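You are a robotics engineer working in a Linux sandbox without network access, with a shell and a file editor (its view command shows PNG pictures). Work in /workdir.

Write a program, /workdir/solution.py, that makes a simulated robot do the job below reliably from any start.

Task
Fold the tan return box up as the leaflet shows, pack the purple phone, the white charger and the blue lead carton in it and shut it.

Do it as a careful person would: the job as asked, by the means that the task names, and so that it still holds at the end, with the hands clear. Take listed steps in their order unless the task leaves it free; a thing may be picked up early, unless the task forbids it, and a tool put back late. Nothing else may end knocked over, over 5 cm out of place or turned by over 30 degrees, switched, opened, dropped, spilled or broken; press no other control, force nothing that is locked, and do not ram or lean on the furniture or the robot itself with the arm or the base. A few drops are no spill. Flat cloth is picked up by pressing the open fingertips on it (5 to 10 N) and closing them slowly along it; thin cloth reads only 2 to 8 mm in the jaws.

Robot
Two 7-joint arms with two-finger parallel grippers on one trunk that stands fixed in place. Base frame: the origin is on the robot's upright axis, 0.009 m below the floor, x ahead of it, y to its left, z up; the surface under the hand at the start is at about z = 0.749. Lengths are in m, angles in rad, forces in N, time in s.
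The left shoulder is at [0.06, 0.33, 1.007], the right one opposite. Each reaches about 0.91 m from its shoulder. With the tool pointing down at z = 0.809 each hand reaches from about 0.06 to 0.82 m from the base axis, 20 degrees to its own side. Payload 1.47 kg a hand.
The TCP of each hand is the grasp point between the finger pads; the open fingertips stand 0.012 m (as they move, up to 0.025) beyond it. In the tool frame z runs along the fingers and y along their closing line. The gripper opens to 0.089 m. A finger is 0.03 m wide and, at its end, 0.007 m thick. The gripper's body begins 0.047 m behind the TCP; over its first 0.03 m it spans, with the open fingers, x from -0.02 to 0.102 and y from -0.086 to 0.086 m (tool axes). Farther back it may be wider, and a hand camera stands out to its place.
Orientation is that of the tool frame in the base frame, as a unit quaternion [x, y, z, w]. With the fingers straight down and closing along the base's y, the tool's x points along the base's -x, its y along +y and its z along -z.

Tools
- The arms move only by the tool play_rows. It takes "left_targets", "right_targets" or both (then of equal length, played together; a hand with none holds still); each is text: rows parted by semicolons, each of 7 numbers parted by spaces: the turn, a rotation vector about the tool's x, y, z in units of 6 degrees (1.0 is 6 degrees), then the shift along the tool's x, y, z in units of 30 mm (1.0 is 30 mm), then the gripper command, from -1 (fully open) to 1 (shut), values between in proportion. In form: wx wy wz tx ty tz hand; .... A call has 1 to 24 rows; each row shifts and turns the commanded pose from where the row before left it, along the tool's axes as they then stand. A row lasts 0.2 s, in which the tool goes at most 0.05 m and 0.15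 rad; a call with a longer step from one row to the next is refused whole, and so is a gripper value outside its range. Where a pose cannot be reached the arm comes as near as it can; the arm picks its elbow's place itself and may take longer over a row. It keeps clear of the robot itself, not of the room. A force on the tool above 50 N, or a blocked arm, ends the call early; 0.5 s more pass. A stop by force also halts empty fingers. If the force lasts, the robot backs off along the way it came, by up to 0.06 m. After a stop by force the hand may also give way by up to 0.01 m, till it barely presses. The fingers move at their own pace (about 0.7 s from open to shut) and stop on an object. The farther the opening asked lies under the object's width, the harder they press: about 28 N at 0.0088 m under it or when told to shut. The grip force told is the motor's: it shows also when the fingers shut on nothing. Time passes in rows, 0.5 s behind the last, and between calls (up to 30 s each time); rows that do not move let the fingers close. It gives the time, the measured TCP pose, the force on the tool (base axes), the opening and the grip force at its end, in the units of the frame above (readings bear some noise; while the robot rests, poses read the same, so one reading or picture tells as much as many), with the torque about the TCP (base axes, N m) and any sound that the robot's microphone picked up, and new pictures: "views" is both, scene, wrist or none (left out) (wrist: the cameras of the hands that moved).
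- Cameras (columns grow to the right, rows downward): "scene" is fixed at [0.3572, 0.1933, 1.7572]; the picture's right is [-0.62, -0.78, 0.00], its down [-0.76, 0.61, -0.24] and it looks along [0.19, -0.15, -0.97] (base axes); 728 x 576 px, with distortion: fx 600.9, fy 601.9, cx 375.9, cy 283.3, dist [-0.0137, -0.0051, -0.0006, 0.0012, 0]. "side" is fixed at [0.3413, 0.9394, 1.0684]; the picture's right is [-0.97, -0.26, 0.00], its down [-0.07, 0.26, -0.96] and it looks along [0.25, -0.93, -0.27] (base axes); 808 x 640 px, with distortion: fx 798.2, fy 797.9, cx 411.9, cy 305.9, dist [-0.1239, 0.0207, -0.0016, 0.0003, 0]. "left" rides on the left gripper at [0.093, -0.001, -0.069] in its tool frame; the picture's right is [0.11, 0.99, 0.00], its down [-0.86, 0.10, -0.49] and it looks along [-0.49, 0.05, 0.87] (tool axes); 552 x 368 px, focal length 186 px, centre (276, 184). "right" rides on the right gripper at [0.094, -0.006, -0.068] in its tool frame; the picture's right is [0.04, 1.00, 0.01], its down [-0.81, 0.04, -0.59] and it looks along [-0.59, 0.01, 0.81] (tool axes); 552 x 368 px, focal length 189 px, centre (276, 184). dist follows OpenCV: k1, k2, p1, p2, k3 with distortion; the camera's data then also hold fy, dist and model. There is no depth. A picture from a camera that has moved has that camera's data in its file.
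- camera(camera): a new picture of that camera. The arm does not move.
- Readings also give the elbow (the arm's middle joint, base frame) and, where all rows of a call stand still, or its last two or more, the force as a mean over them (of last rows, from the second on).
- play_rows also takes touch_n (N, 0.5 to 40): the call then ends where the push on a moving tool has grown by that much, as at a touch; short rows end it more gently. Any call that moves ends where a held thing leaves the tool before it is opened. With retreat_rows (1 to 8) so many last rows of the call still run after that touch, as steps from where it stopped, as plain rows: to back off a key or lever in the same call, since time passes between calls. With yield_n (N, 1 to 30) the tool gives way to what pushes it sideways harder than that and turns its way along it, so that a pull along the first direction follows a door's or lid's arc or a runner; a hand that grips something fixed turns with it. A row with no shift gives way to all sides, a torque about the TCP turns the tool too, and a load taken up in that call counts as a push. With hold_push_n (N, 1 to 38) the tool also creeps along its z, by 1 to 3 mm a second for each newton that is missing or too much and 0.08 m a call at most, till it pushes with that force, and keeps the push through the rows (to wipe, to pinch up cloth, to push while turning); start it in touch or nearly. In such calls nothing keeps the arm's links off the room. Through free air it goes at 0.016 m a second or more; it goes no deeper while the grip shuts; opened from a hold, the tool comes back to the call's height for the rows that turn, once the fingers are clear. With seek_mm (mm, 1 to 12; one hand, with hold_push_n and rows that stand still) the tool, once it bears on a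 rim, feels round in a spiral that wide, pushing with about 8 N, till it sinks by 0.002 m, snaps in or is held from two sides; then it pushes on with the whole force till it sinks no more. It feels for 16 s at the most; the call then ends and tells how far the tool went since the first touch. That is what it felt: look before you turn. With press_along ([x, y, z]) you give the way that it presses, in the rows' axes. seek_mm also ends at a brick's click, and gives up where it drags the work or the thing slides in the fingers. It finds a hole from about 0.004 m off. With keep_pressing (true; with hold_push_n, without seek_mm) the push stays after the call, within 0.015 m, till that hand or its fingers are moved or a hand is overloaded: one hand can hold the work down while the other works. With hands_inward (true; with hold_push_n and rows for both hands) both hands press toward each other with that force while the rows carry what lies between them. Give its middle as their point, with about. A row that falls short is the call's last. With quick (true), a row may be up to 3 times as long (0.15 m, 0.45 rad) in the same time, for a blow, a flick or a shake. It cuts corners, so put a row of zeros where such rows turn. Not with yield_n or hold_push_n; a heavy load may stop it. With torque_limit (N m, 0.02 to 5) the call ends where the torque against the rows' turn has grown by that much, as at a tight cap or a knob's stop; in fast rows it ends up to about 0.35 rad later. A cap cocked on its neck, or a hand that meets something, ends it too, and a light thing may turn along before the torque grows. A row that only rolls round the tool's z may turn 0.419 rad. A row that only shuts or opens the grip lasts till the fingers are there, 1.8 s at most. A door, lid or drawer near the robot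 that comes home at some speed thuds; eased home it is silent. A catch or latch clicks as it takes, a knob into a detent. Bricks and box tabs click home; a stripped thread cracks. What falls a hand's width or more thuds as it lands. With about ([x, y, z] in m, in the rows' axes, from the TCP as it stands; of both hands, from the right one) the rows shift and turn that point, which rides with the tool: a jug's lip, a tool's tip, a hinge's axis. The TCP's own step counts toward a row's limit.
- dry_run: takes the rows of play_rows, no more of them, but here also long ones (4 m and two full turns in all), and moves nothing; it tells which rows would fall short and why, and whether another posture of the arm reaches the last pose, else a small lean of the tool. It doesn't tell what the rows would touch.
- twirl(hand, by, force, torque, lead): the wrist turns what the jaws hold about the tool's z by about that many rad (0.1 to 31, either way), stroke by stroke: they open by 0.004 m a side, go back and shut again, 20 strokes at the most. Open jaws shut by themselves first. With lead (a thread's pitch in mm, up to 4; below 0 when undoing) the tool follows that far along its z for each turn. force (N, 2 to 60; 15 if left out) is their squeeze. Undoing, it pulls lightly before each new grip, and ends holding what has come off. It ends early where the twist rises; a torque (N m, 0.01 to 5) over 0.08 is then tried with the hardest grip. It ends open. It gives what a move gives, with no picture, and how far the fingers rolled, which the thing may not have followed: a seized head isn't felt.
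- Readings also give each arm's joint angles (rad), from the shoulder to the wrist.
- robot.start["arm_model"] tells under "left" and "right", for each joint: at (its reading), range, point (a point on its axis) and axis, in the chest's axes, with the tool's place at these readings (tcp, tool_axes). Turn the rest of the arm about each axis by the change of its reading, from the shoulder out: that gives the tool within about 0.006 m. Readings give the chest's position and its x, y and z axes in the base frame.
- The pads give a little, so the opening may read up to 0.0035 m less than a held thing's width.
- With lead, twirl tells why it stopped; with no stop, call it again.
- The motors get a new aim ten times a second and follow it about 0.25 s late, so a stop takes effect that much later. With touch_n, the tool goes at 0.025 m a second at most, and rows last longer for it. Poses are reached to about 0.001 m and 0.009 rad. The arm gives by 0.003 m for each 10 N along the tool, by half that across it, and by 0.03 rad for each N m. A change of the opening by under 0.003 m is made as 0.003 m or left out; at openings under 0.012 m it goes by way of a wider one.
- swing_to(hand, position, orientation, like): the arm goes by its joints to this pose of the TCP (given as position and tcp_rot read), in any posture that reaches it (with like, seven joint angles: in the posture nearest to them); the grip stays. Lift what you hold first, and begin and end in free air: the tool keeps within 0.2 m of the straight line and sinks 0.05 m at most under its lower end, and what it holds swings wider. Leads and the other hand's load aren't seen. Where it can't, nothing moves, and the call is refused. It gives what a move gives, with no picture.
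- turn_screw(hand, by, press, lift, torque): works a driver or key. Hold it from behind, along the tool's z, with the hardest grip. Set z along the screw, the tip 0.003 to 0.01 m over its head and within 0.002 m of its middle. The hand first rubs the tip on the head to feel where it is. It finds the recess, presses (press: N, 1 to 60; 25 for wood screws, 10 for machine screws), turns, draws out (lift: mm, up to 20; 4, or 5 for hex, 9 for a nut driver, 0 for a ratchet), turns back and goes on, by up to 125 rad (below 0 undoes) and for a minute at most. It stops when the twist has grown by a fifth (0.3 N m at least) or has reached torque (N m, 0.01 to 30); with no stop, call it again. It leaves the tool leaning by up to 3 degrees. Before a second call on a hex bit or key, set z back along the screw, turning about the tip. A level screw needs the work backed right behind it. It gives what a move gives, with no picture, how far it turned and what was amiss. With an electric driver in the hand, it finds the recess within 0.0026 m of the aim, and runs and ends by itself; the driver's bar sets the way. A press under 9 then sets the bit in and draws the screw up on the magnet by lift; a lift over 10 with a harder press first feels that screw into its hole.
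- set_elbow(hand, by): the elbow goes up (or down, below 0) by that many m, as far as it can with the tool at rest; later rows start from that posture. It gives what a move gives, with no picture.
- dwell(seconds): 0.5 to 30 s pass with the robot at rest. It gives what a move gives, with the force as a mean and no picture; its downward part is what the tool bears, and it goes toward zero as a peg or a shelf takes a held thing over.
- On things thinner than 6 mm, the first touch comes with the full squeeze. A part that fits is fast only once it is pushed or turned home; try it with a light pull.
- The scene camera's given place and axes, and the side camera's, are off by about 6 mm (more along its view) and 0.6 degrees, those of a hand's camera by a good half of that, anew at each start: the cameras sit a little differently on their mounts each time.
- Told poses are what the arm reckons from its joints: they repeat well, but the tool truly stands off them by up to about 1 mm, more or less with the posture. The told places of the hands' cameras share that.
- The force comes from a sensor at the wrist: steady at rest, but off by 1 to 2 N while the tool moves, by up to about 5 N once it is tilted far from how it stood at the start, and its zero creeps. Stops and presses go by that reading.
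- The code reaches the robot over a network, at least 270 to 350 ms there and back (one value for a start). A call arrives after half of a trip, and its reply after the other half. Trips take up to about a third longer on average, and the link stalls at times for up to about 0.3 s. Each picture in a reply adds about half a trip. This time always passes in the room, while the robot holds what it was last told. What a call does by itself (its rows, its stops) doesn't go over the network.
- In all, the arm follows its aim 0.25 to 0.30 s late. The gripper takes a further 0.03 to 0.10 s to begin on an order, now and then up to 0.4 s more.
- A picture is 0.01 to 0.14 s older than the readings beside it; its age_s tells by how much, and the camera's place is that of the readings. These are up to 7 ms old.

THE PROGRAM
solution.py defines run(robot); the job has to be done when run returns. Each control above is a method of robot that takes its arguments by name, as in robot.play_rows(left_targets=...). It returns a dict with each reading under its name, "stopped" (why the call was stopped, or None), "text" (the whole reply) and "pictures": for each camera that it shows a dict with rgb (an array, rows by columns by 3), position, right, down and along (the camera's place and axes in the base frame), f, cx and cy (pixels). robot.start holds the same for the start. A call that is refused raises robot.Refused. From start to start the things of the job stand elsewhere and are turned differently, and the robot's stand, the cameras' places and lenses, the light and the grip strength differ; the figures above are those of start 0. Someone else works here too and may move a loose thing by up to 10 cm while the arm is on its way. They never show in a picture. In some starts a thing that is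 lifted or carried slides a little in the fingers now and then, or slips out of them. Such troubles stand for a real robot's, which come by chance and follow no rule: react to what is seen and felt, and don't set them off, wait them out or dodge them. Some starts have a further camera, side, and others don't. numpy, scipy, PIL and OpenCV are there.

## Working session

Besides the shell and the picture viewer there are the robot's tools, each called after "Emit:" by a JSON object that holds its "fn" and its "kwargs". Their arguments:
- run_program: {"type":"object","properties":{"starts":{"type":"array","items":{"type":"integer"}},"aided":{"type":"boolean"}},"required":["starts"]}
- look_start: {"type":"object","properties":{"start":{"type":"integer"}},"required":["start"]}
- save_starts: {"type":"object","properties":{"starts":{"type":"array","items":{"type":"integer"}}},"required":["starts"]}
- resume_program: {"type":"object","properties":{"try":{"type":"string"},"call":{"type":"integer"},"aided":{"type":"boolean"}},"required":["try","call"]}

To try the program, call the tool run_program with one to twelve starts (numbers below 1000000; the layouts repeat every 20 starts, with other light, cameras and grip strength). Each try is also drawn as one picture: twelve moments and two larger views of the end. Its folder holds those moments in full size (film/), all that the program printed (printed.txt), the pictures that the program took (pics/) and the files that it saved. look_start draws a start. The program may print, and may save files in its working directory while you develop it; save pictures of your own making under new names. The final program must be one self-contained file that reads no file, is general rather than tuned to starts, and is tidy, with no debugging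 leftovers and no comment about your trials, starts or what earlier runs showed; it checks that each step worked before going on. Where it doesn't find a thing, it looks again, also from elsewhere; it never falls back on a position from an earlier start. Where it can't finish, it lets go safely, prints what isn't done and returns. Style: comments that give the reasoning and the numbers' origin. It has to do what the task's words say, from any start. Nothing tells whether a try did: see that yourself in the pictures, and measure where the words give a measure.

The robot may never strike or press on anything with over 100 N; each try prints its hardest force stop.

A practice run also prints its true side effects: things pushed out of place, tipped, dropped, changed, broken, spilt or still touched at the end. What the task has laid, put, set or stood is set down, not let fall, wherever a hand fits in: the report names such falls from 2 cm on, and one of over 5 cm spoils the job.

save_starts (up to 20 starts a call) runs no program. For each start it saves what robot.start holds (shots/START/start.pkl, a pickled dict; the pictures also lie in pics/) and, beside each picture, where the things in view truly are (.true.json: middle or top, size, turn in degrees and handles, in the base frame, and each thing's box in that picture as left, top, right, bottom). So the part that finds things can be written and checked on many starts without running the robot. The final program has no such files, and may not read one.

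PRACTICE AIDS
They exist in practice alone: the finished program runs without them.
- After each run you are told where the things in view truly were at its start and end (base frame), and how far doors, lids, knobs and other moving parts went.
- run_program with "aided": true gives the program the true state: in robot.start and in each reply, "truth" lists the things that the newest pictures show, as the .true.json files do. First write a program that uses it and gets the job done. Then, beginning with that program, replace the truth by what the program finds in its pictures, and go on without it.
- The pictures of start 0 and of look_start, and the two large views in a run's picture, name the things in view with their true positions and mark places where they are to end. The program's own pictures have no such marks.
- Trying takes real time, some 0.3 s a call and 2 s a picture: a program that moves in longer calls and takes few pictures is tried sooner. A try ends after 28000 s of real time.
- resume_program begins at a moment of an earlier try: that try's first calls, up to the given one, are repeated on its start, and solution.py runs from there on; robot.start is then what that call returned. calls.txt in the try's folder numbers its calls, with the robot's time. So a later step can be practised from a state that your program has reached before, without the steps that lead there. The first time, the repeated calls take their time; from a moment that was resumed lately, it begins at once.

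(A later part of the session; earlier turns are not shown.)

```bash
cd /workdir && sed -n 1,420p solution.py
```

```text
"""Fold the return box, pack the phone, the charger and the lead carton, shut it.

One hand holds the card down while the other folds.  Folded card springs back
to about 0.57 of the largest angle that it was bent to, so whatever has to stand
by itself (sides, ears, wings) is first bent far past the right angle.

Lengths are in mm, angles in degrees and forces in N.  Most places are given in
the box's frame: its origin lies on the table under the middle of the box's
bottom, u runs to the box's right side, v toward its lid and z up.
"""
import itertools
import re
from collections import namedtuple
from contextlib import suppress
from functools import partial

import cv2
import numpy as np
from scipy.optimize import least_squares
from scipy.spatial.transform import Rotation

# ---------------------------------------------------------------- geometry

X, Y, Z = np.eye(3)
LEFT, RIGHT = HANDS = ('left', 'right')


class Trouble(Exception):
    """A step didn't come out as it should."""


def vec(*numbers):
    return np.array(numbers, float)


def cos(angle):
    return np.cos(np.radians(angle))


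def sin(angle):
    return np.sin(np.radians(angle))


def norm(v):
    return np.linalg.norm(v, axis=-1)


def wrap(angle, period=360):
    return (angle + period / 2) % period - period / 2


def heading(azimuth):
    return vec(cos(azimuth), sin(azimuth), 0)


def azimuth(v):
    return np.degrees(np.arctan2(v[1], v[0]))


def turn(rotation_vector):
    return Rotation.from_rotvec(np.radians(rotation_vector)).as_matrix()


def turn_vector(matrix):
    return np.degrees(Rotation.from_matrix(matrix).as_rotvec())


def tool(camera, lean=0, toward=0):
    """Tool axes: fingers down, the camera's side at azimuth `camera`, and then
    the wrist leant by `lean` toward azimuth `toward`."""
    return turn(lean * heading(toward + 90)) @ turn(camera * Z) @ np.diag([1., -1, -1])


def rectangle(length, width):
    return vec((-1, -1, 0), (1, -1, 0), (1, 1, 0), (-1, 1, 0)) * (length / 2, width / 2, 0)


def perimeter(corners, count):
    return np.concatenate([np.linspace(a, b, count) for a, b in zip(corners, np.roll(corners, 1, 0))])


class Frame:
    """A level frame in the robot's base frame."""

    def __init__(self, x=0., y=0., z=0., yaw=0.):
        self.origin, self.yaw, self.axes = vec(x, y, z), yaw, turn(yaw * Z)

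    def to_base(self, points):
        return np.asarray(points, float) @ self.axes.T + self.origin

    def from_base(self, points):
        return (np.asarray(points, float) - self.origin) @ self.axes

    def moved(self, u=0., v=0., z=0., yaw=0.):
        return Frame(*self.to_base((u, v, z)), self.yaw + yaw)


class Prism:
    """A convex outline drawn out along z, then turned by `axes` and shifted."""

    def __init__(self, outline, height, axes, shift):
        low = np.c_[np.asarray(outline, float), np.zeros(len(outline))]
        out = np.cross(np.roll(low, -1, 0) - low, Z)
        out *= np.sign(((low - low.mean(0)) * out).sum(1))[:, None] / norm(out)[:, None]
        self.low, self.high = low @ axes.T + shift, (low + height * Z) @ axes.T + shift
        self.normals = np.vstack([out, -Z, Z]) @ axes.T
        self.offsets = (self.normals * np.vstack([self.low, self.low[0], self.high[0]])).sum(1)

    def depth(self, eye, rays):
        """How far each ray goes from its eye till it meets the prism (inf: never)."""
        rate = rays @ self.normals.T
        cut = (self.offsets - eye @ self.normals.T) / np.where(rate == 0, 1e-12, rate)
        near = np.where(rate < 0, cut, 0).max(-1)
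        return np.where(near < np.where(rate >= 0, cut, np.inf).min(-1), near, np.inf)

    def contour(self, eye, spacing):
        """Points on the rim as seen from the eye, each with the rim's direction
        there and a direction that leads off the prism across the line of sight."""
        n = len(self.low)
        faces_eye = self.normals @ eye > self.offsets
        middle = (self.low.mean(0) + self.high.mean(0)) / 2
        found = [np.zeros((0, 3, 3))]
        for i in range(n):
            j = (i + 1) % n
            for a, b, other in ((self.low[i], self.low[j], n), (self.high[i], self.high[j], n + 1),
                                (self.low[j], self.high[j], j)):
                count = int(norm(b - a) / spacing)
                if count and faces_eye[i] != faces_eye[other]:
                    out = np.cross(b - a, a - eye)
                    out *= np.sign(out @ (a - middle)) / norm(out)
                    points = a + np.outer((np.arange(count) + .5) / count, b - a)
                    found.append(np.stack(np.broadcast_arrays(points, (b - a) / norm(b - a), out), 1))
        return np.concatenate(found)


# ---------------------------------------------------------------- the blank

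CARD = 2.8          # thickness of the corrugated card; creases turn about its middle
BOARD_HEIGHT = 6    # of the red board that the three things lie on


def band(half_a, v_a, half_b, v_b):
    return [(-half_a, v_a), (half_a, v_a), (half_b, v_b), (-half_b, v_b)]


# The die-cut pattern as measured on the flat blank.  For each panel: the panel
# that it hangs on, a point of the crease, the azimuth in which it leaves the
# crease, and its outline.
PANELS = {
    'bottom': (None, (0, 0), 0, band(94, -74.1, 94, 74.1)),
    'front wall': ('bottom', (0, -74.1), -90, band(95, -74.1, 95, -112.2)),
    'wall top': ('front wall', (0, -112.2), -90, band(90.5, -112.2, 90.5, -118.9)),
    'inner wall': ('wall top', (0, -118.9), -90, band(90.5, -118.9, 88, -155.2)),
    'back wall': ('bottom', (0, 74.1), 90, band(91.5, 74.1, 91.5, 112.1)),
    'lid': ('back wall', (0, 112.1), 90, band(89.5, 112.1, 89.5, 249.9)),
    'flap': ('lid', (0, 249.9), 90, band(84, 249.9, 73, 279.6)),
}
SIDES = {'right': 1, 'left': -1}
for _side, _sign in SIDES.items():
    for _name, _parent, _crease, _out, _outline in (
            ('side', 'bottom', (94, 0), 0, [(94, -70.8), (132, -70.8), (132, 70.8), (94, 70.8)]),
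            ('back ear', _side + ' side', (94, 70.8), 90,
             [(97, 70.8), (130, 70.8), (130, 97), (120, 115.8), (97, 115.8)]),
            ('front ear', _side + ' side', (94, -70.8), -90,
             [(97, -70.8), (130, -70.8), (130, -101), (120, -119.6), (97, -119.6)]),
            ('tab', 'inner wall', (0, -155.2), -90, [(34, -155.2), (69, -155.2), (67, -158), (36, -158)]),
            ('wing', 'lid', (89.5, 0), 0,
             [(89.5, 118), (94, 119), (107, 130), (119, 151.6), (119, 232), (89.5, 242)])):
        PANELS[f'{_side} {_name}'] = (_parent, (_sign * _crease[0], _crease[1]), 90 + _sign * (_out - 90),
                                      [(_sign * u, v) for u, v in _outline])


def place_panels(frame, angles):
    """Each panel's turn and shift from the flat pattern into the base frame, with
    the creases bent by `angles` (left out: flat)."""
    placed = {}
    for name, (parent, crease, out, _) in PANELS.items():
        axes, shift = placed[name] = placed.get(parent, (frame.axes, frame.origin))
        if name in angles:
            pivot, bent = vec(*crease, CARD / 2), axes @ turn(angles[name] * heading(out - 90))
            placed[name] = bent, shift + axes @ pivot - bent @ pivot
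    return placed


def box_prisms(frame, angles):
    return {name: Prism(PANELS[name][3], CARD, *placing) for name, placing in place_panels(frame, angles).items()}


# ---------------------------------------------------------------- seeing the box

def ramp(x, zero, one):
    return np.clip((x - zero) / (one - zero), 0, 1)


def colour_cast(rgb):
    """The camera's tint: table, walls and robot are grey and fill most of a picture."""
    pixels = cv2.blur(rgb, (5, 5))[::3, ::3].reshape(-1, 3).astype(float)
    pixels = pixels[(pixels.min(1) > 45) & (pixels.max(1) < 248)]
    tints = np.log(pixels[:, [0, 2]] / pixels[:, [1]])
    tints = tints[tints[:, 0] - tints[:, 1] < np.percentile(tints[:, 0] - tints[:, 1], 20) + .2]
    mode = tints[np.argmin(norm(tints - np.median(tints, 0)))]
    for radius in (.15, .1, .06, .06):
        mode = tints[norm(tints - mode) < radius].mean(0)
    return np.exp([mode[0], 0, mode[1]]).astype(np.float32)


class View:
    """A picture with its camera's geometry and the tint taken out."""

    def __init__(self, picture, cast, mount=np.zeros(6), blockers=()):
        self.rgb, self.blockers = picture['rgb'].astype(np.float32) / cast, list(blockers)
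        self.focus = vec(picture['f'], picture.get('fy', picture['f']))
        self.centre = vec(picture['cx'], picture['cy'])
        self.dist = vec(*picture.get('dist', np.zeros(5)))
        self.told_eye = 1000 * vec(*picture['position'])
        self.told_axes = np.array([picture[k] for k in ('right', 'down', 'along')], float).T
        self.remount(mount)
        red, green, blue = cv2.split(cv2.GaussianBlur(self.rgb, (0, 0), .7) + 4)
        self.grey = (red + green + blue) / 3
        self.warm, self.yellow = np.log(red / green), np.log(green / blue)
        # Against grey, the card's (warm, yellow) is about (0.15, 0.24), the board's
        # (0.7, 0.08); the floor is brown too, but far darker.
        along, across = .53 * self.warm + .85 * self.yellow, .85 * self.warm - .53 * self.yellow
        self.white = np.percentile(self.grey, 80)
        self.lit = ramp(self.grey / self.white, .22, .32)
        self.tan = ramp(along, .06, .24) * ramp(abs(across) - .15 * along, .14, .06) * self.lit
        self.red = ramp(self.warm, .3, .5) * ramp(abs(self.yellow - .08), .4, .25) * ramp(across, .15, .3)

    def remount(self, mount):
        """Correct the told camera by a shift and a turn in its own axes."""
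        self.eye = self.told_eye + self.told_axes @ mount[:3]
        self.axes = self.told_axes @ turn(mount[3:])

    def distort(self, x, y):
        k1, k2, p1, p2, k3 = self.dist
        r = np.minimum(x * x + y * y, 2)
        gain = 1 + r * (k1 + r * (k2 + r * k3))
        return np.stack([x * gain + 2 * p1 * x * y + p2 * (r + 2 * x * x),
                         y * gain + 2 * p2 * x * y + p1 * (r + 2 * y * y)], -1)

    def project(self, points):
        local = (points - self.eye) @ self.axes
        depth = np.maximum(local[..., 2], 1)
        return self.centre + self.focus * self.distort(local[..., 0] / depth, local[..., 1] / depth)

    def rays(self, pixels):
        wanted = (pixels - self.centre) / self.focus
        flat = wanted.copy()
        for _ in range(4):
            flat += wanted - self.distort(flat[..., 0], flat[..., 1])
        rays = np.concatenate([flat, np.ones_like(flat[..., :1])], -1) @ self.axes.T
        return rays / norm(rays)[..., None]

    def shows(self, pixels, margin=0):
        return ((pixels >= margin) & (pixels <= vec(*self.grey.shape[::-1]) - 1 - margin)).all(-1)

    def rim(self, contour):
        """A contour's pixels and its outward normals in the picture."""
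        pixels = self.project(contour[:, 0])
        normals = (self.project(contour[:, 0] + contour[:, 1]) - pixels)[:, ::-1] * (1, -1)
        side = np.sign(((self.project(contour[:, 0] + contour[:, 2]) - pixels) * normals).sum(1))
        return pixels, normals * (side / np.maximum(norm(normals), 1e-9))[:, None]


def sample(image, pixels):
    """The image at a 2-D array of pixel places; 0 outside."""
    pixels = np.clip(pixels, -9, 9999).astype(np.float32)
    return cv2.remap(image.astype(np.float32), pixels[..., 0], pixels[..., 1], cv2.INTER_LINEAR)


def across(image, pixels, normals, steps):
    """Profiles of the image along the normals."""
    return sample(image, pixels[:, None] + steps[..., None] * normals[:, None])


def plane(us, vs, z=0.):
    return np.stack(np.broadcast_arrays(us[:, None], vs[None, :], z), -1).astype(float)


def sharpen(view, pixels, normals):
    """Move edge points to the middle of the colour step that lies within 2 pixels."""
    steps = np.arange(-2.25, 2.3, .5)
    for _ in range(2):
        weight = (np.diff(across(view.rgb, pixels, normals, steps), axis=1) ** 2).sum(2) + 1e-6
        pixels = pixels + normals * (weight @ (steps[1:] - .25) / weight.sum(1))[:, None]
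    return pixels


def covered(view, prisms, rays):
    return np.any([np.isfinite(prism.depth(view.eye, rays)) for prism in prisms], 0)


class Match:
    """Points of the box's outline, paired with the card's edge as sought `reach` mm round them."""

    def __init__(self, view, frame, angles, reach):
        prisms = box_prisms(frame, angles)
        contours = [prism.contour(view.eye, 4) for prism in prisms.values()]
        contour, panel = np.concatenate(contours), np.repeat(range(len(PANELS)), [len(c) for c in contours])
        pixels, normals = view.rim(contour)
        probes = view.rays(pixels[:, None] + vec(1, 4)[:, None] * normals[:, None])
        # Where the black fingers or the other hand cover the card, no edge is expected.
        expected = (view.shows(pixels, 6) & ~covered(view, [*prisms.values(), *view.blockers], probes).any(1)
                    & (across(view.lit, pixels, normals, vec(-3)[None])[:, 0] > .5))
        span = np.clip(reach * view.focus[0] / abs((contour[:, :1] - view.eye) @ view.axes[:, 2]), 2.5, 30)
        steps = np.arange(-33., 34)
        drop = cv2.filter2D(across(view.tan, pixels, normals, steps), -1, vec(1, 1, 1, 0, -1, -1, -1)[None] / 3)
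        drop *= (abs(steps) <= span) * (1 - .25 * abs(steps) / span)
        edge = sharpen(view, pixels + steps[drop.argmax(1), None] * normals, normals)
        found = expected & (drop.max(1) > .4) & view.shows(edge, 5)
        self.view, self.expected, self.panel = view, expected.sum(), panel[found]
        self.edge, self.normals = edge[found], normals[found]
        axes, shifts = self.placings(place_panels(frame, angles))
        self.flat = np.einsum('nij,ni->nj', axes, contour[found, 0] - shifts)

    def placings(self, placed):
        return [np.array(part)[self.panel] for part in zip(*placed.values())]

    def misfit(self, placed):
        """In pixels, with the panels placed so."""
        axes, shifts = self.placings(placed)
        points = np.einsum('nij,nj->ni', axes, self.flat) + shifts
        return ((self.view.project(points) - self.edge) * self.normals).sum(1)


def fit_box(views, frame, angles, loose=(), reach=12, free_z=False):
    """Fit the box's place and its bent creases to its outline; None where the outline
    doesn't bear them out.  Creases not in `loose` are known to about a degree."""
    stiffness = np.r_[[.02] * 4, [.12 if name in loose else .7 for name in angles]]
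    state = np.zeros(len(stiffness))

    def box(state):
        return frame.moved(*state[:4] * (1, 1, free_z, 1)), dict(zip(angles, state[4:] + list(angles.values())))

    def errors(state, matches):
        placed = place_panels(*box(state))
        return np.concatenate([match.misfit(placed) for match in matches] + [stiffness * state])

    for span in (reach, reach / 2, 3, 3):
        matches = [Match(view, *box(state), span) for view in views]
        state = least_squares(errors, state, loss='cauchy', f_scale=max(.7, span / 4), max_nfev=12, args=(matches,)).x
    rest = errors(state, matches)
    good = abs(rest) < (3 if free_z else 1.5)
    # Edges that all run one way would agree with a box that has slid along them.
    slopes = np.array([errors(state + step, matches) - rest for step in np.eye(len(state))[[0, 1, 3]]])[:, good]
    doubt = np.sqrt(np.diag(np.linalg.inv(slopes @ slopes.T + 1e-6 * np.eye(3))))
    if good.sum() < max(30, .45 * sum(match.expected for match in matches)) or doubt.max() > .8:
        return None
    return box(state)


def likeliest(views, frame, choices):
    """Of several sets of angles, the one whose shape covers most card and least else.
    Where the views can't tell them apart, the first wins."""
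    scores = 6 * np.eye(len(choices))[0]
    for view in views:
        pixels = plane(*[np.arange(0, count, 3) for count in view.grey.shape[::-1]])[..., :2]
        rays, covers = view.rays(pixels), {}
        # In a picture's lower half, black may be a finger in front of card; above, it is the floor.
        floor = sample(ramp(view.grey / view.white, .22, .16), pixels) * (pixels[..., 1] < view.centre[1])
        evidence = (sample(view.tan - view.lit / 2, pixels) - floor / 2) * ~covered(view, view.blockers, rays)
        for k, angles in enumerate(choices):
            prisms = {prism.low.tobytes(): prism for prism in box_prisms(frame, angles).values()}
            covers.update({key: covered(view, [prisms[key]], rays) for key in prisms.keys() - covers.keys()})
            scores[k] += evidence[np.any([covers[key] for key in prisms], 0)].sum()
    return choices[scores.argmax()]


def search_box(views, frame, angles, reach):
    """Seek the box within `reach` of the frame, turned any way, by its tan shape."""
    cell, half = 5, 340
    steps = np.arange(-half, half + 1, cell)
    wide = np.arange(-half - reach, half + reach + 1, cell)
    prisms, pairs = box_prisms(frame, angles).values(), []
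    for view in views:
        shape = covered(view, prisms, frame.to_base(plane(steps, steps)) - view.eye).astype(np.float32)
        pixels = view.project(frame.to_base(plane(wide, wide)))
        pairs.append((sample(view.tan - .3 * view.lit, pixels), 2 * shape - cv2.dilate(shape, np.ones((13, 13)))))
    best = -np.inf, frame
    for yaw in range(-180, 180, 3):
        spin = cv2.getRotationMatrix2D((half / cell, half / cell), yaw, 1)
        score = sum(cv2.matchTemplate(seen, cv2.warpAffine(shape, spin, shape.shape), cv2.TM_CCORR)
                    for seen, shape in pairs)
        if score.max() > best[0]:
            u, v = cell * vec(*np.unravel_index(score.argmax(), score.shape)) - reach
            best = score.max(), frame.moved(u, v, 0, yaw)
    return best[1]


def calibrate(views, frame):
    """Find how both hand cameras truly sit, from views of the flat blank.

    The told mounts are off by about 4 mm and 0.35 degrees, more than the folds
    allow.  The blank's size and the table's felt height fix a camera's height
    and tilt, views from far apart its turn, and views with the hand turned
    round its shift.
    """
    spread = np.tile(vec(4, 4, 4, .35, .35, .35), 2)
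    state = np.zeros(15)

    def apply(state):
        for hand, mount in zip(HANDS, state[3:].reshape(2, 6)):
            for view in views[hand]:
                view.remount(mount)
        return frame.moved(*state[:2], 0, state[2])

    def errors(state, matches):
        placed = place_panels(apply(state), {})
        return np.concatenate([match.misfit(placed) for match in matches] + [state[3:] / spread])

    for span in (14, 7, 3, 3):
        matches = [Match(view, apply(state), {}, span) for view in views[LEFT] + views[RIGHT]]
        state = least_squares(errors, state, loss='soft_l1', f_scale=span / 8, args=(matches,)).x
    if (abs(errors(state, matches)) < 1.2).sum() < .5 * sum(match.expected for match in matches):
        raise Trouble("the hand cameras' views of the blank don't agree")
    return dict(zip(HANDS, state[3:].reshape(2, 6))), apply(state)


def find_table_edge(views, box):
    """A frame on the table's near edge, x into the table: the line before the
```

Emit:
{"fn": "run_program", "kwargs": {"starts": [300,301,302,303,304,305,306,307,308,309]}}

```text
start 300: the program ran to its end; ended at 921 s after 413 calls; force stops 0; side effects: none; picture: runs/084_start300/film.png
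truly, at the start (base frame, m): tan return box middle [0.558, 0.165, 0.751], turned 2.0 degrees; purple phone middle [0.631, -0.121, 0.784], turned 4.0 degrees; tan return box inside top [0.558, 0.166, 0.752], turned 2.0 degrees; white charger middle [0.559, -0.155, 0.766], turned 148.0 degrees; blue lead carton middle [0.484, -0.155, 0.765], turned 112.0 degrees; tan return box left back ear middle [0.443, 0.254, 0.751], turned to 0.0 degrees (shut 90.0, open 0.0); tan return box left side middle [0.445, 0.161, 0.751], turned to 0.0 degrees (shut 90.0, open 0.0); red job board middle [0.564, -0.139, 0.762], turned -74.0 degrees; tan return box back wall middle [0.555, 0.258, 0.751], turned to -0.0 degrees (shut 90.0, open 0.0); tan return box left lid wing middle [0.449, 0.345, 0.751], turned to 0.0 degrees (shut 90.0, open 0.0); tan return box lid middle [0.553, 0.346, 0.751], turned to 0.0 degrees (shut 90.0, open 0.0); tan return box left front ear middle [0.448, 0.067, 0.751], turned to 0.0 degrees (shut 90.0, open 0.0); tan return box front wall middle [0.561, 0.071, 0.751], turned to -0.0 degrees (shut 90.0, open 0.0); tan return box wall top middle [0.561, 0.049, 0.751], turned to 0.0 degrees (shut 90.0, open 0.0); tan return box right back ear middle [0.668, 0.26, 0.751], turned to 0.0 degrees (shut 90.0, open 0.0); tan return box lid flap middle [0.55, 0.429, 0.751], turned to 0.0 degrees (shut 90.0, open 0.0)
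truly, at the end (base frame, m): tan return box middle [0.524, 0.095, 0.751], turned 7.0 degrees; purple phone middle [0.53, 0.059, 0.756], turned 97.0 degrees; tan return box inside top [0.523, 0.096, 0.752], turned 7.0 degrees; white charger middle [0.564, 0.134, 0.763], turned -173.0 degrees; blue lead carton middle [0.486, 0.128, 0.762], turned -172.0 degrees; tan return box wall top middle [0.533, 0.024, 0.789], turned to 87.2 degrees (shut 90.0, open 0.0); tan return box front wall middle [0.533, 0.021, 0.77], turned to 89.2 degrees (shut 90.0, open 0.0); tan return box lid flap middle [0.532, 0.032, 0.776], turned to 86.3 degrees (shut 90.0, open 0.0); tan return box inner wall middle [0.532, 0.028, 0.77], turned to 91.8 degrees (shut 90.0, open 0.0); tan return box left front ear middle [0.462, 0.015, 0.77], turned to 89.4 degrees (shut 90.0, open 0.0); tan return box right front ear middle [0.603, 0.033, 0.77], turned to 89.5 degrees (shut 90.0, open 0.0); red job board middle [0.564, -0.139, 0.762], turned -74.0 degrees; tan return box lid middle [0.523, 0.102, 0.79], turned to 92.7 degrees (shut 90.0, open 0.0); tan return box left lid wing middle [0.437, 0.088, 0.776], turned to 99.4 degrees (shut 90.0, open 0.0); tan return box left side middle [0.43, 0.083, 0.77], turned to 88.8 degrees (shut 90.0, open 0.0); tan return box right lid wing middle [0.611, 0.111, 0.775], turned to 91.6 degrees (shut 90.0, open 0.0)
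truly, parts that move: tan return box left back ear turns from 90 (shut) to 0 (open) degrees: 0 at the start, -74.7 to 137.2 on the way, 89.2 at the end; tan return box left side turns from 90 (shut) to 0 (open) degrees: 0 at the start, 0 to 159.4 on the way, 88.8 at the end; tan return box back wall turns from 90 (shut) to 0 (open) degrees: -0 at the start, -0.1 to 90.7 on the way, 86.6 at the end; tan return box left lid wing turns from 90 (shut) to 0 (open) degrees: 0 at the start, 0 to 171.7 on the way, 99.4 at the end; tan return box lid turns from 90 (shut) to 0 (open) degrees: 0 at the start, -0.1 to 92.7 on the way, 92.7 at the end; tan return box left front ear turns from 90 (shut) to 0 (open) degrees: 0 at the start, -74.8 to 146.8 on the way, 89.4 at the end; tan return box front wall turns from 90 (shut) to 0 (open) degrees: -0 at the start, -0 to 90.7 on the way, 89.2 at the end; tan return box wall top turns from 90 (shut) to 0 (open) degrees: 0 at the start, 0 to 98.4 on the way, 87.2 at the end
The box is folded, packed and shut.

start 301: the program ran to its end; ended at 910 s after 407 calls; force stops 0; side effects: none; picture: runs/084_start301/film.png
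truly, at the start (base frame, m): tan return box middle [0.641, 0.061, 0.735], turned -9.0 degrees; purple phone middle [0.543, -0.257, 0.77], turned 43.0 degrees; tan return box inside top [0.641, 0.063, 0.737], turned -9.0 degrees; white charger middle [0.62, -0.275, 0.75], turned 24.0 degrees; blue lead carton middle [0.672, -0.358, 0.749], turned 3.0 degrees; red job board middle [0.61, -0.296, 0.747], turned 62.0 degrees; tan return box inner wall middle [0.618, -0.074, 0.735], turned to 0.0 degrees (shut 90.0, open 0.0); tan return box left side middle [0.529, 0.08, 0.735], turned to 0.0 degrees (shut 90.0, open 0.0); tan return box left front ear middle [0.514, -0.013, 0.735], turned to 0.0 degrees (shut 90.0, open 0.0); tan return box wall top middle [0.622, -0.053, 0.735], turned to -0.0 degrees (shut 90.0, open 0.0); tan return box front wall middle [0.625, -0.031, 0.735], turned to -0.0 degrees (shut 90.0, open 0.0); tan return box left back ear middle [0.544, 0.171, 0.735], turned to 0.0 degrees (shut 90.0, open 0.0); tan return box left lid wing middle [0.568, 0.26, 0.735], turned to 0.0 degrees (shut 90.0, open 0.0); tan return box right front ear middle [0.737, -0.05, 0.735], turned to 0.0 degrees (shut 90.0, open 0.0); tan return box back wall middle [0.656, 0.154, 0.735], turned to -0.0 degrees (shut 90.0, open 0.0)
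truly, at the end (base frame, m): tan return box middle [0.566, 0.022, 0.735], turned -9.0 degrees; purple phone middle [0.558, -0.012, 0.741], turned 81.0 degrees; tan return box inside top [0.567, 0.023, 0.737], turned -9.0 degrees; white charger middle [0.618, 0.052, 0.747], turned -9.0 degrees; blue lead carton middle [0.538, 0.068, 0.746], turned -8.0 degrees; tan return box wall top middle [0.556, -0.049, 0.773], turned to 88.1 degrees (shut 90.0, open 0.0); tan return box front wall middle [0.555, -0.052, 0.754], turned to 89.2 degrees (shut 90.0, open 0.0); tan return box lid flap middle [0.557, -0.041, 0.761], turned to 86.4 degrees (shut 90.0, open 0.0); tan return box inner wall middle [0.556, -0.045, 0.755], turned to 90.8 degrees (shut 90.0, open 0.0); tan return box left front ear middle [0.486, -0.038, 0.755], turned to 89.5 degrees (shut 90.0, open 0.0); tan return box right front ear middle [0.626, -0.059, 0.755], turned to 89.5 degrees (shut 90.0, open 0.0); tan return box lid middle [0.567, 0.029, 0.774], turned to 92.5 degrees (shut 90.0, open 0.0); tan return box left lid wing middle [0.48, 0.039, 0.76], turned to 94.1 degrees (shut 90.0, open 0.0); tan return box right lid wing middle [0.654, 0.013, 0.76], turned to 98.1 degrees (shut 90.0, open 0.0); tan return box left side middle [0.473, 0.036, 0.754], turned to 89.2 degrees (shut 90.0, open 0.0); tan return box right side middle [0.66, 0.007, 0.754], turned to 88.9 degrees (shut 90.0, open 0.0)
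truly, parts that move: tan return box inner wall turns from 90 (shut) to 0 (open) degrees: 0 at the start, 0 to 108.7 on the way, 90.8 at the end; tan return box left side turns from 90 (shut) to 0 (open) degrees: 0 at the start, 0 to 159.1 on the way, 89.2 at the end; tan return box left front ear turns from 90 (shut) to 0 (open) degrees: 0 at the start, -73.7 to 147.5 on the way, 89.5 at the end; tan return box wall top turns from 90 (shut) to 0 (open) degrees: -0 at the start, -0 to 98.1 on the way, 88.1 at the end; tan return box front wall turns from 90 (shut) to 0 (open) degrees: -0 at the start, -0 to 90.7 on the way, 89.2 at the end; tan return box left back ear turns from 90 (shut) to 0 (open) degrees: 0 at the start, -73.6 to 148.5 on the way, 89.2 at the end; tan return box left lid wing turns from 90 (shut) to 0 (open) degrees: 0 at the start, 0 to 162.5 on the way, 94.1 at the end; tan return box right front ear turns from 90 (shut) to 0 (open) degrees: 0 at the start, -74.9 to 149.7 on the way, 89.5 at the end
The box is folded, packed and shut.

start 302: the program ran to its end; ended at 887 s after 409 calls; force stops 0; side effects: none; picture: runs/084_start302/film.png
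truly, at the start (base frame, m): tan return box middle [0.55, -0.043, 0.736], turned -33.0 degrees; purple phone middle [0.373, -0.238, 0.772], turned -38.0 degrees; tan return box inside top [0.551, -0.042, 0.737], turned -33.0 degrees; white charger middle [0.419, -0.286, 0.752], turned -161.0 degrees; blue lead carton middle [0.504, -0.332, 0.75], turned -46.0 degrees; tan return box left side middle [0.455, 0.018, 0.736], turned to 0.0 degrees (shut 90.0, open 0.0); red job board middle [0.446, -0.293, 0.749], turned 53.0 degrees; tan return box left front ear middle [0.404, -0.061, 0.736], turned to 0.0 degrees (shut 90.0, open 0.0); tan return box left back ear middle [0.506, 0.096, 0.736], turned to 0.0 degrees (shut 90.0, open 0.0); tan return box front wall middle [0.499, -0.122, 0.736], turned to -0.0 degrees (shut 90.0, open 0.0); tan return box wall top middle [0.487, -0.14, 0.736], turned to 0.0 degrees (shut 90.0, open 0.0); tan return box inner wall middle [0.475, -0.159, 0.736], turned to 0.0 degrees (shut 90.0, open 0.0); tan return box back wall middle [0.601, 0.035, 0.736], turned to -0.0 degrees (shut 90.0, open 0.0); tan return box left lid wing middle [0.564, 0.167, 0.736], turned to 0.0 degrees (shut 90.0, open 0.0); tan return box right front ear middle [0.593, -0.184, 0.736], turned to 0.0 degrees (shut 90.0, open 0.0); tan return box lid middle [0.649, 0.109, 0.736], turned to 0.0 degrees (shut 90.0, open 0.0)
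truly, at the end (base frame, m): tan return box middle [0.456, 0.02, 0.736], turned -10.0 degrees; purple phone middle [0.448, -0.011, 0.742], turned 80.0 degrees; tan return box inside top [0.456, 0.021, 0.737], turned -10.0 degrees; white charger middle [0.507, 0.046, 0.748], turned 170.0 degrees; blue lead carton middle [0.426, 0.066, 0.747], turned -10.0 degrees; tan return box wall top middle [0.443, -0.05, 0.774], turned to 88.6 degrees (shut 90.0, open 0.0); tan return box front wall middle [0.442, -0.054, 0.755], turned to 89.2 degrees (shut 90.0, open 0.0); tan return box lid flap middle [0.444, -0.042, 0.762], turned to 86.4 degrees (shut 90.0, open 0.0); tan return box inner wall middle [0.444, -0.047, 0.756], turned to 90.4 degrees (shut 90.0, open 0.0); tan return box left front ear middle [0.373, -0.038, 0.755], turned to 89.5 degrees (shut 90.0, open 0.0); tan return box right front ear middle [0.513, -0.063, 0.755], turned to 89.5 degrees (shut 90.0, open 0.0); tan return box lid middle [0.457, 0.027, 0.775], turned to 92.4 degrees (shut 90.0, open 0.0); tan return box left lid wing middle [0.369, 0.039, 0.761], turned to 95.1 degrees (shut 90.0, open 0.0); tan return box right lid wing middle [0.543, 0.009, 0.761], turned to 95.9 degrees (shut 90.0, open 0.0); tan return box left side middle [0.363, 0.036, 0.755], turned to 89.0 degrees (shut 90.0, open 0.0); tan return box right side middle [0.548, 0.003, 0.755], turned to 88.9 degrees (shut 90.0, open 0.0)
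truly, parts that move: tan return box left side turns from 90 (shut) to 0 (open) degrees: 0 at the start, 0 to 159 on the way, 89 at the end; tan return box left front ear turns from 90 (shut) to 0 (open) degrees: 0 at the start, -73.3 to 148.6 on the way, 89.5 at the end; tan return box left back ear turns from 90 (shut) to 0 (open) degrees: 0 at the start, -73.3 to 148 on the way, 89.2 at the end; tan return box front wall turns from 90 (shut) to 0 (open) degrees: -0 at the start, -0 to 90.8 on the way, 89.2 at the end; tan return box wall top turns from 90 (shut) to 0 (open) degrees: 0 at the start, -0.1 to 98.3 on the way, 88.6 at the end; tan return box inner wall turns from 90 (shut) to 0 (open) degrees: 0 at the start, 0 to 107.9 on the way, 90.4 at the end; tan return box back wall turns from 90 (shut) to 0 (open) degrees: -0 at the start, -0.1 to 90.7 on the way, 86.5 at the end; tan return box left lid wing turns from 90 (shut) to 0 (open) degrees: 0 at the start, 0 to 164.4 on the way, 95.1 at the end
The box is folded, packed and shut.

start 303: the program ran to its end; ended at 870 s after 409 calls; force stops 0; side effects: none; picture: runs/084_start303/film.png
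truly, at the start (base frame, m): tan return box middle [0.493, 0.035, 0.751], turned -25.0 degrees; purple phone middle [0.482, -0.269, 0.786], turned 141.0 degrees; tan return box inside top [0.494, 0.037, 0.753], turned -25.0 degrees; white charger middle [0.553, -0.271, 0.766], turned 93.0 degrees; blue lead carton middle [0.657, -0.281, 0.764], turned 80.0 degrees; tan return box left side middle [0.39, 0.082, 0.751], turned to 0.0 degrees (shut 90.0, open 0.0); tan return box left back ear middle [0.43, 0.166, 0.751], turned to 0.0 degrees (shut 90.0, open 0.0); tan return box back wall middle [0.532, 0.12, 0.751], turned to -0.0 degrees (shut 90.0, open 0.0); red job board middle [0.579, -0.287, 0.763], turned 75.0 degrees; tan return box left front ear middle [0.351, -0.003, 0.751], turned to 0.0 degrees (shut 90.0, open 0.0); tan return box front wall middle [0.454, -0.05, 0.751], turned to -0.0 degrees (shut 90.0, open 0.0); tan return box left lid wing middle [0.476, 0.245, 0.751], turned to 0.0 degrees (shut 90.0, open 0.0); tan return box lid middle [0.569, 0.2, 0.751], turned to 0.0 degrees (shut 90.0, open 0.0); tan return box wall top middle [0.445, -0.07, 0.751], turned to 0.0 degrees (shut 90.0, open 0.0); tan return box right side middle [0.596, -0.012, 0.751], turned to 0.0 degrees (shut 90.0, open 0.0); tan return box inner wall middle [0.436, -0.09, 0.751], turned to 0.0 degrees (shut 90.0, open 0.0)
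truly, at the end (base frame, m): tan return box middle [0.503, 0.009, 0.751], turned -13.0 degrees; purple phone middle [0.496, -0.025, 0.757], turned 77.0 degrees; tan return box inside top [0.504, 0.011, 0.753], turned -13.0 degrees; white charger middle [0.557, 0.033, 0.763], turned 167.0 degrees; blue lead carton middle [0.483, 0.053, 0.761], turned 167.0 degrees; tan return box wall top middle [0.487, -0.06, 0.789], turned to 87.1 degrees (shut 90.0, open 0.0); tan return box front wall middle [0.487, -0.063, 0.77], turned to 89.2 degrees (shut 90.0, open 0.0); tan return box lid flap middle [0.489, -0.052, 0.776], turned to 86.4 degrees (shut 90.0, open 0.0); tan return box inner wall middle [0.488, -0.056, 0.771], turned to 91.8 degrees (shut 90.0, open 0.0); tan return box left front ear middle [0.418, -0.044, 0.77], turned to 89.4 degrees (shut 90.0, open 0.0); tan return box right front ear middle [0.556, -0.076, 0.77], turned to 89.4 degrees (shut 90.0, open 0.0); tan return box lid middle [0.505, 0.016, 0.79], turned to 92.5 degrees (shut 90.0, open 0.0); tan return box left lid wing middle [0.419, 0.033, 0.776], turned to 96.0 degrees (shut 90.0, open 0.0); tan return box left side middle [0.411, 0.031, 0.77], turned to 88.8 degrees (shut 90.0, open 0.0); tan return box right lid wing middle [0.591, -0.006, 0.776], turned to 93.9 degrees (shut 90.0, open 0.0); tan return box right side middle [0.595, -0.012, 0.77], turned to 88.8 degrees (shut 90.0, open 0.0)
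truly, parts that move: tan return box left side turns from 90 (shut) to 0 (open) degrees: 0 at the start, 0 to 158.2 on the way, 88.8 at the end; tan return box left back ear turns from 90 (shut) to 0 (open) degrees: 0 at the start, -70.8 to 150 on the way, 89.2 at the end; tan return box back wall turns from 90 (shut) to 0 (open) degrees: -0 at the start, -0.1 to 90.7 on the way, 86.6 at the end; tan return box left front ear turns from 90 (shut) to 0 (open) degrees: 0 at the start, -70.9 to 150.3 on the way, 89.4 at the end; tan return box front wall turns from 90 (shut) to 0 (open) degrees: -0 at the start, -0 to 90.7 on the way, 89.2 at the end; tan return box left lid wing turns from 90 (shut) to 0 (open) degrees: 0 at the start, 0 to 165.1 on the way, 96 at the end; tan return box lid turns from 90 (shut) to 0 (open) degrees: 0 at the start, -1.9 to 92.7 on the way, 92.5 at the end; tan return box wall top turns from 90 (shut) to 0 (open) degrees: 0 at the start, 0 to 98.2 on the way, 87.1 at the end
The box is folded, packed and shut.

start 304: the program ran to its end; ended at 960 s after 430 calls; force stops 1, the hardest at 50 N; side effects: none; picture: runs/084_start304/film.png
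truly, at the start (base frame, m): tan return box middle [0.631, 0.17, 0.735], turned 11.0 degrees; purple phone middle [0.646, -0.148, 0.766], turned 151.0 degrees; tan return box inside top [0.631, 0.172, 0.736], turned 11.0 degrees; white charger middle [0.725, -0.114, 0.751], turned 61.0 degrees; blue lead carton middle [0.799, -0.127, 0.748], turned 89.0 degrees; tan return box left back ear middle [0.503, 0.24, 0.735], turned to 0.0 degrees (shut 90.0, open 0.0); tan return box left lid wing middle [0.495, 0.331, 0.735], turned to 0.0 degrees (shut 90.0, open 0.0); tan return box left side middle [0.52, 0.149, 0.735], turned to 0.0 degrees (shut 90.0, open 0.0); tan return box back wall middle [0.614, 0.262, 0.735], turned to -0.0 degrees (shut 90.0, open 0.0); tan return box left front ear middle [0.537, 0.056, 0.735], turned to 0.0 degrees (shut 90.0, open 0.0); tan return box lid middle [0.597, 0.348, 0.735], turned to 0.0 degrees (shut 90.0, open 0.0); tan return box lid flap middle [0.582, 0.43, 0.735], turned to 0.0 degrees (shut 90.0, open 0.0); red job board middle [0.719, -0.139, 0.745], turned 109.0 degrees; tan return box front wall middle [0.648, 0.078, 0.735], turned to -0.0 degrees (shut 90.0, open 0.0)
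truly, at the end (base frame, m): tan return box middle [0.638, 0.079, 0.735], turned 9.0 degrees; purple phone middle [0.644, 0.042, 0.74], turned 99.0 degrees; tan return box inside top [0.638, 0.081, 0.736], turned 9.0 degrees; white charger middle [0.679, 0.121, 0.748], turned 9.0 degrees; blue lead carton middle [0.602, 0.112, 0.745], turned 10.0 degrees; tan return box wall top middle [0.65, 0.009, 0.773], turned to 88.3 degrees (shut 90.0, open 0.0); tan return box front wall middle [0.65, 0.005, 0.754], turned to 89.2 degrees (shut 90.0, open 0.0); tan return box lid flap middle [0.649, 0.017, 0.759], turned to 86.1 degrees (shut 90.0, open 0.0); tan return box inner wall middle [0.649, 0.013, 0.754], turned to 90.6 degrees (shut 90.0, open 0.0); tan return box left front ear middle [0.58, -0.003, 0.754], turned to 89.5 degrees (shut 90.0, open 0.0); tan return box right front ear middle [0.72, 0.02, 0.754], turned to 89.5 degrees (shut 90.0, open 0.0); red job board middle [0.719, -0.139, 0.745], turned 109.0 degrees; tan return box lid middle [0.637, 0.086, 0.773], turned to 92.8 degrees (shut 90.0, open 0.0); tan return box left lid wing middle [0.551, 0.069, 0.759], turned to 96.6 degrees (shut 90.0, open 0.0); tan return box left side middle [0.545, 0.064, 0.754], turned to 88.8 degrees (shut 90.0, open 0.0); tan return box right lid wing middle [0.724, 0.098, 0.759], turned to 96.5 degrees (shut 90.0, open 0.0)
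truly, parts that move: tan return box left back ear turns from 90 (shut) to 0 (open) degrees: 0 at the start, -70.8 to 149.5 on the way, 89.2 at the end; tan return box left lid wing turns from 90 (shut) to 0 (open) degrees: 0 at the start, -0.1 to 166.6 on the way, 96.6 at the end; tan return box left side turns from 90 (shut) to 0 (open) degrees: 0 at the start, 0 to 158.2 on the way, 88.8 at the end; tan return box back wall turns from 90 (shut) to 0 (open) degrees: -0 at the start, -0.1 to 90.7 on the way, 86.6 at the end; tan return box left front ear turns from 90 (shut) to 0 (open) degrees: 0 at the start, -70.8 to 149.6 on the way, 89.5 at the end; tan return box lid turns from 90 (shut) to 0 (open) degrees: 0 at the start, -1.3 to 92.9 on the way, 92.8 at the end; tan return box lid flap turns from 90 (shut) to 0 (open) degrees: 0 at the start, -21.3 to 100.9 on the way, 86.1 at the end; tan return box front wall turns from 90 (shut) to 0 (open) degrees: -0 at the start, -0 to 91.2 on the way, 89.2 at the end
Trying to fold the right side up: stopped in row 1 (right hand): the force on the tool passed its limit at 50 N (the readings are from after the stop); the commanded pose is now the measured one.
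The box is folded, packed and shut.

start 305: the program ran to its end; ended at 927 s after 415 calls; force stops 0; side effects: none; picture: runs/084_start305/film.png
truly, at the start (base frame, m): tan return box middle [0.626, 0.168, 0.746], turned -2.0 degrees; purple phone middle [0.624, -0.165, 0.781], turned 27.0 degrees; tan return box inside top [0.626, 0.17, 0.748], turned -2.0 degrees; white charger middle [0.701, -0.116, 0.762], turned -14.0 degrees; blue lead carton middle [0.778, -0.087, 0.76], turned 65.0 degrees; tan return box left side middle [0.513, 0.172, 0.746], turned to 0.0 degrees (shut 90.0, open 0.0); tan return box left front ear middle [0.51, 0.078, 0.746], turned to 0.0 degrees (shut 90.0, open 0.0); tan return box left back ear middle [0.516, 0.265, 0.746], turned to 0.0 degrees (shut 90.0, open 0.0); tan return box inner wall middle [0.621, 0.031, 0.746], turned to 0.0 degrees (shut 90.0, open 0.0); red job board middle [0.707, -0.138, 0.758], turned 108.0 degrees; tan return box wall top middle [0.622, 0.053, 0.746], turned to -0.0 degrees (shut 90.0, open 0.0); tan return box left lid wing middle [0.529, 0.356, 0.746], turned to 0.0 degrees (shut 90.0, open 0.0); tan return box front wall middle [0.622, 0.075, 0.746], turned to -0.0 degrees (shut 90.0, open 0.0); tan return box back wall middle [0.629, 0.262, 0.746], turned to -0.0 degrees (shut 90.0, open 0.0); tan return box lid middle [0.632, 0.349, 0.746], turned to 0.0 degrees (shut 90.0, open 0.0)
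truly, at the end (base frame, m): tan return box middle [0.62, 0.081, 0.746], turned 9.0 degrees; purple phone middle [0.623, 0.048, 0.752], turned 98.0 degrees; tan return box inside top [0.62, 0.083, 0.748], turned 9.0 degrees; white charger middle [0.66, 0.125, 0.759], turned 10.0 degrees; blue lead carton middle [0.583, 0.112, 0.757], turned 9.0 degrees; tan return box wall top middle [0.631, 0.011, 0.785], turned to 88.2 degrees (shut 90.0, open 0.0); tan return box front wall middle [0.632, 0.008, 0.766], turned to 89.2 degrees (shut 90.0, open 0.0); tan return box lid flap middle [0.63, 0.019, 0.772], turned to 86.4 degrees (shut 90.0, open 0.0); tan return box inner wall middle [0.631, 0.015, 0.766], turned to 90.8 degrees (shut 90.0, open 0.0); tan return box left front ear middle [0.561, 0.0, 0.766], turned to 89.5 degrees (shut 90.0, open 0.0); tan return box right front ear middle [0.701, 0.022, 0.766], turned to 89.4 degrees (shut 90.0, open 0.0); red job board middle [0.707, -0.138, 0.758], turned 108.0 degrees; tan return box lid middle [0.619, 0.088, 0.786], turned to 92.5 degrees (shut 90.0, open 0.0); tan return box left lid wing middle [0.532, 0.072, 0.771], turned to 93.0 degrees (shut 90.0, open 0.0); tan return box left side middle [0.527, 0.067, 0.766], turned to 88.8 degrees (shut 90.0, open 0.0); tan return box right lid wing middle [0.707, 0.099, 0.772], turned to 94.1 degrees (shut 90.0, open 0.0)
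truly, parts that move: tan return box left side turns from 90 (shut) to 0 (open) degrees: 0 at the start, 0 to 159.6 on the way, 88.8 at the end; tan return box left front ear turns from 90 (shut) to 0 (open) degrees: 0 at the start, -75.4 to 151.6 on the way, 89.5 at the end; tan return box left back ear turns from 90 (shut) to 0 (open) degrees: 0 at the start, -75.4 to 149 on the way, 89.2 at the end; tan return box inner wall turns from 90 (shut) to 0 (open) degrees: 0 at the start, 0 to 106.5 on the way, 90.8 at the end; tan return box wall top turns from 90 (shut) to 0 (open) degrees: -0 at the start, -0 to 98.5 on the way, 88.2 at the end; tan return box left lid wing turns from 90 (shut) to 0 (open) degrees: 0 at the start, 0 to 160.8 on the way, 93 at the end; tan return box front wall turns from 90 (shut) to 0 (open) degrees: -0 at the start, -0 to 90.9 on the way, 89.2 at the end; tan return box back wall turns from 90 (shut) to 0 (open) degrees: -0 at the start, -0.1 to 90.7 on the way, 86.6 at the end
The box is folded, packed and shut.

start 306: the program ran to its end; ended at 893 s after 404 calls; force stops 0; side effects: none; picture: runs/084_start306/film.png
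truly, at the start (base frame, m): tan return box middle [0.503, 0.136, 0.735], turned 34.0 degrees; purple phone middle [0.696, -0.185, 0.77], turned -165.0 degrees; tan return box inside top [0.502, 0.137, 0.736], turned 34.0 degrees; white charger middle [0.616, -0.252, 0.751], turned -63.0 degrees; blue lead carton middle [0.548, -0.313, 0.748], turned 2.0 degrees; red job board middle [0.622, -0.263, 0.747], turned -52.0 degrees; tan return box left front ear middle [0.463, -0.005, 0.735], turned to 0.0 degrees (shut 90.0, open 0.0); tan return box left back ear middle [0.357, 0.149, 0.735], turned to 0.0 degrees (shut 90.0, open 0.0); tan return box left side middle [0.409, 0.072, 0.735], turned to 0.0 degrees (shut 90.0, open 0.0); tan return box left lid wing middle [0.314, 0.229, 0.735], turned to 0.0 degrees (shut 90.0, open 0.0); tan return box back wall middle [0.45, 0.213, 0.735], turned to -0.0 degrees (shut 90.0, open 0.0); tan return box inner wall middle [0.58, 0.022, 0.735], turned to 0.0 degrees (shut 90.0, open 0.0); tan return box lid middle [0.401, 0.286, 0.735], turned to -0.0 degrees (shut 90.0, open 0.0); tan return box wall top middle [0.568, 0.041, 0.735], turned to -0.0 degrees (shut 90.0, open 0.0); tan return box front wall middle [0.555, 0.059, 0.735], turned to -0.0 degrees (shut 90.0, open 0.0); tan return box lid flap middle [0.353, 0.355, 0.735], turned to 0.0 degrees (shut 90.0, open 0.0)
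truly, at the end (base frame, m): tan return box middle [0.468, 0.021, 0.735], turned -4.0 degrees; purple phone middle [0.467, -0.013, 0.741], turned 85.0 degrees; tan return box inside top [0.469, 0.022, 0.736], turned -4.0 degrees; white charger middle [0.516, 0.052, 0.748], turned -4.0 degrees; blue lead carton middle [0.438, 0.061, 0.745], turned -4.0 degrees; tan return box wall top middle [0.464, -0.05, 0.773], turned to 86.6 degrees (shut 90.0, open 0.0); tan return box front wall middle [0.463, -0.054, 0.754], turned to 89.2 degrees (shut 90.0, open 0.0); tan return box lid flap middle [0.464, -0.042, 0.76], turned to 86.4 degrees (shut 90.0, open 0.0); tan return box inner wall middle [0.464, -0.046, 0.755], turned to 92.3 degrees (shut 90.0, open 0.0); tan return box right front ear middle [0.534, -0.055, 0.754], turned to 89.4 degrees (shut 90.0, open 0.0); tan return box left front ear middle [0.393, -0.045, 0.754], turned to 89.4 degrees (shut 90.0, open 0.0); tan return box lid middle [0.469, 0.028, 0.774], turned to 92.5 degrees (shut 90.0, open 0.0); tan return box right lid wing middle [0.557, 0.019, 0.76], turned to 94.0 degrees (shut 90.0, open 0.0); tan return box left lid wing middle [0.381, 0.031, 0.76], turned to 95.1 degrees (shut 90.0, open 0.0); tan return box right side middle [0.563, 0.014, 0.754], turned to 88.8 degrees (shut 90.0, open 0.0); tan return box left side middle [0.374, 0.027, 0.754], turned to 88.8 degrees (shut 90.0, open 0.0)
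truly, parts that move: tan return box left front ear turns from 90 (shut) to 0 (open) degrees: 0 at the start, -73.9 to 148 on the way, 89.4 at the end; tan return box left back ear turns from 90 (shut) to 0 (open) degrees: 0 at the start, -73.9 to 141.6 on the way, 89.1 at the end; tan return box left side turns from 90 (shut) to 0 (open) degrees: 0 at the start, 0 to 159.1 on the way, 88.8 at the end; tan return box left lid wing turns from 90 (shut) to 0 (open) degrees: 0 at the start, -0.2 to 164.1 on the way, 95.1 at the end; tan return box back wall turns from 90 (shut) to 0 (open) degrees: -0 at the start, -0.1 to 90.7 on the way, 86.5 at the end; tan return box inner wall turns from 90 (shut) to 0 (open) degrees: 0 at the start, 0 to 108.2 on the way, 92.3 at the end; tan return box lid turns from 90 (shut) to 0 (open) degrees: -0 at the start, -1.4 to 92.6 on the way, 92.5 at the end; tan return box wall top turns from 90 (shut) to 0 (open) degrees: -0 at the start, -0.1 to 98.3 on the way, 86.6 at the end
The box is folded, packed and shut.

start 307: the program ran to its end; ended at 941 s after 425 calls; force stops 0; side effects: none; picture: runs/084_start307/film.png
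truly, at the start (base frame, m): tan return box middle [0.518, -0.188, 0.743], turned -29.0 degrees; purple phone middle [0.437, -0.523, 0.778], turned 128.0 degrees; tan return box inside top [0.519, -0.186, 0.744], turned -29.0 degrees; white charger middle [0.489, -0.562, 0.759], turned 23.0 degrees; blue lead carton middle [0.589, -0.597, 0.757], turned 48.0 degrees; red job board middle [0.52, -0.561, 0.755], turned 75.0 degrees; tan return box left back ear middle [0.465, -0.052, 0.743], turned to 0.0 degrees (shut 90.0, open 0.0); tan return box inner wall middle [0.451, -0.308, 0.743], turned to 0.0 degrees (shut 90.0, open 0.0); tan return box left lid wing middle [0.517, 0.023, 0.743], turned to 0.0 degrees (shut 90.0, open 0.0); tan return box wall top middle [0.461, -0.289, 0.743], turned to 0.0 degrees (shut 90.0, open 0.0); tan return box left side middle [0.419, -0.133, 0.743], turned to 0.0 degrees (shut 90.0, open 0.0); tan return box back wall middle [0.564, -0.107, 0.743], turned to -0.0 degrees (shut 90.0, open 0.0); tan return box lid middle [0.607, -0.03, 0.743], turned to 0.0 degrees (shut 90.0, open 0.0); tan return box front wall middle [0.472, -0.269, 0.743], turned to -0.0 degrees (shut 90.0, open 0.0); tan return box right front ear middle [0.57, -0.325, 0.743], turned to 0.0 degrees (shut 90.0, open 0.0); tan return box lid flap middle [0.647, 0.043, 0.743], turned to 0.0 degrees (shut 90.0, open 0.0)
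truly, at the end (base frame, m): tan return box middle [0.517, -0.005, 0.743], turned -12.0 degrees; purple phone middle [0.507, -0.038, 0.749], turned 78.0 degrees; tan return box inside top [0.517, -0.003, 0.744], turned -12.0 degrees; white charger middle [0.567, 0.019, 0.755], turned -12.0 degrees; blue lead carton middle [0.495, 0.039, 0.753], turned -12.0 degrees; tan return box wall top middle [0.502, -0.074, 0.781], turned to 88.4 degrees (shut 90.0, open 0.0); tan return box front wall middle [0.501, -0.077, 0.762], turned to 89.2 degrees (shut 90.0, open 0.0); tan return box lid flap middle [0.504, -0.066, 0.768], turned to 86.5 degrees (shut 90.0, open 0.0); tan return box inner wall middle [0.503, -0.07, 0.762], turned to 90.6 degrees (shut 90.0, open 0.0); tan return box left front ear middle [0.433, -0.059, 0.762], turned to 89.4 degrees (shut 90.0, open 0.0); tan return box right front ear middle [0.571, -0.089, 0.762], turned to 89.4 degrees (shut 90.0, open 0.0); tan return box lid middle [0.519, 0.002, 0.782], turned to 92.4 degrees (shut 90.0, open 0.0); tan return box left lid wing middle [0.433, 0.018, 0.768], turned to 99.5 degrees (shut 90.0, open 0.0); tan return box right lid wing middle [0.603, -0.019, 0.768], turned to 98.9 degrees (shut 90.0, open 0.0); tan return box left side middle [0.425, 0.015, 0.762], turned to 88.8 degrees (shut 90.0, open 0.0); tan return box right side middle [0.609, -0.025, 0.762], turned to 88.8 degrees (shut 90.0, open 0.0)
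truly, parts that move: tan return box left back ear turns from 90 (shut) to 0 (open) degrees: 0 at the start, -75.4 to 142.8 on the way, 89.2 at the end; tan return box inner wall turns from 90 (shut) to 0 (open) degrees: 0 at the start, 0 to 107.9 on the way, 90.6 at the end; tan return box left lid wing turns from 90 (shut) to 0 (open) degrees: 0 at the start, 0 to 172 on the way, 99.5 at the end; tan return box wall top turns from 90 (shut) to 0 (open) degrees: 0 at the start, -0.1 to 98.3 on the way, 88.4 at the end; tan return box left side turns from 90 (shut) to 0 (open) degrees: 0 at the start, 0 to 159.6 on the way, 88.8 at the end; tan return box back wall turns from 90 (shut) to 0 (open) degrees: -0 at the start, -0.1 to 90.7 on the way, 86.6 at the end; tan return box lid turns from 90 (shut) to 0 (open) degrees: 0 at the start, -1 to 92.5 on the way, 92.4 at the end; tan return box front wall turns from 90 (shut) to 0 (open) degrees: -0 at the start, -0 to 90.7 on the way, 89.2 at the end
Trying to pack the charger: the fingers missed the charger.
The box is folded, packed and shut.

start 308: the program ran to its end; ended at 1049 s after 488 calls; force stops 0; side effects: none; picture: runs/084_start308/film.png
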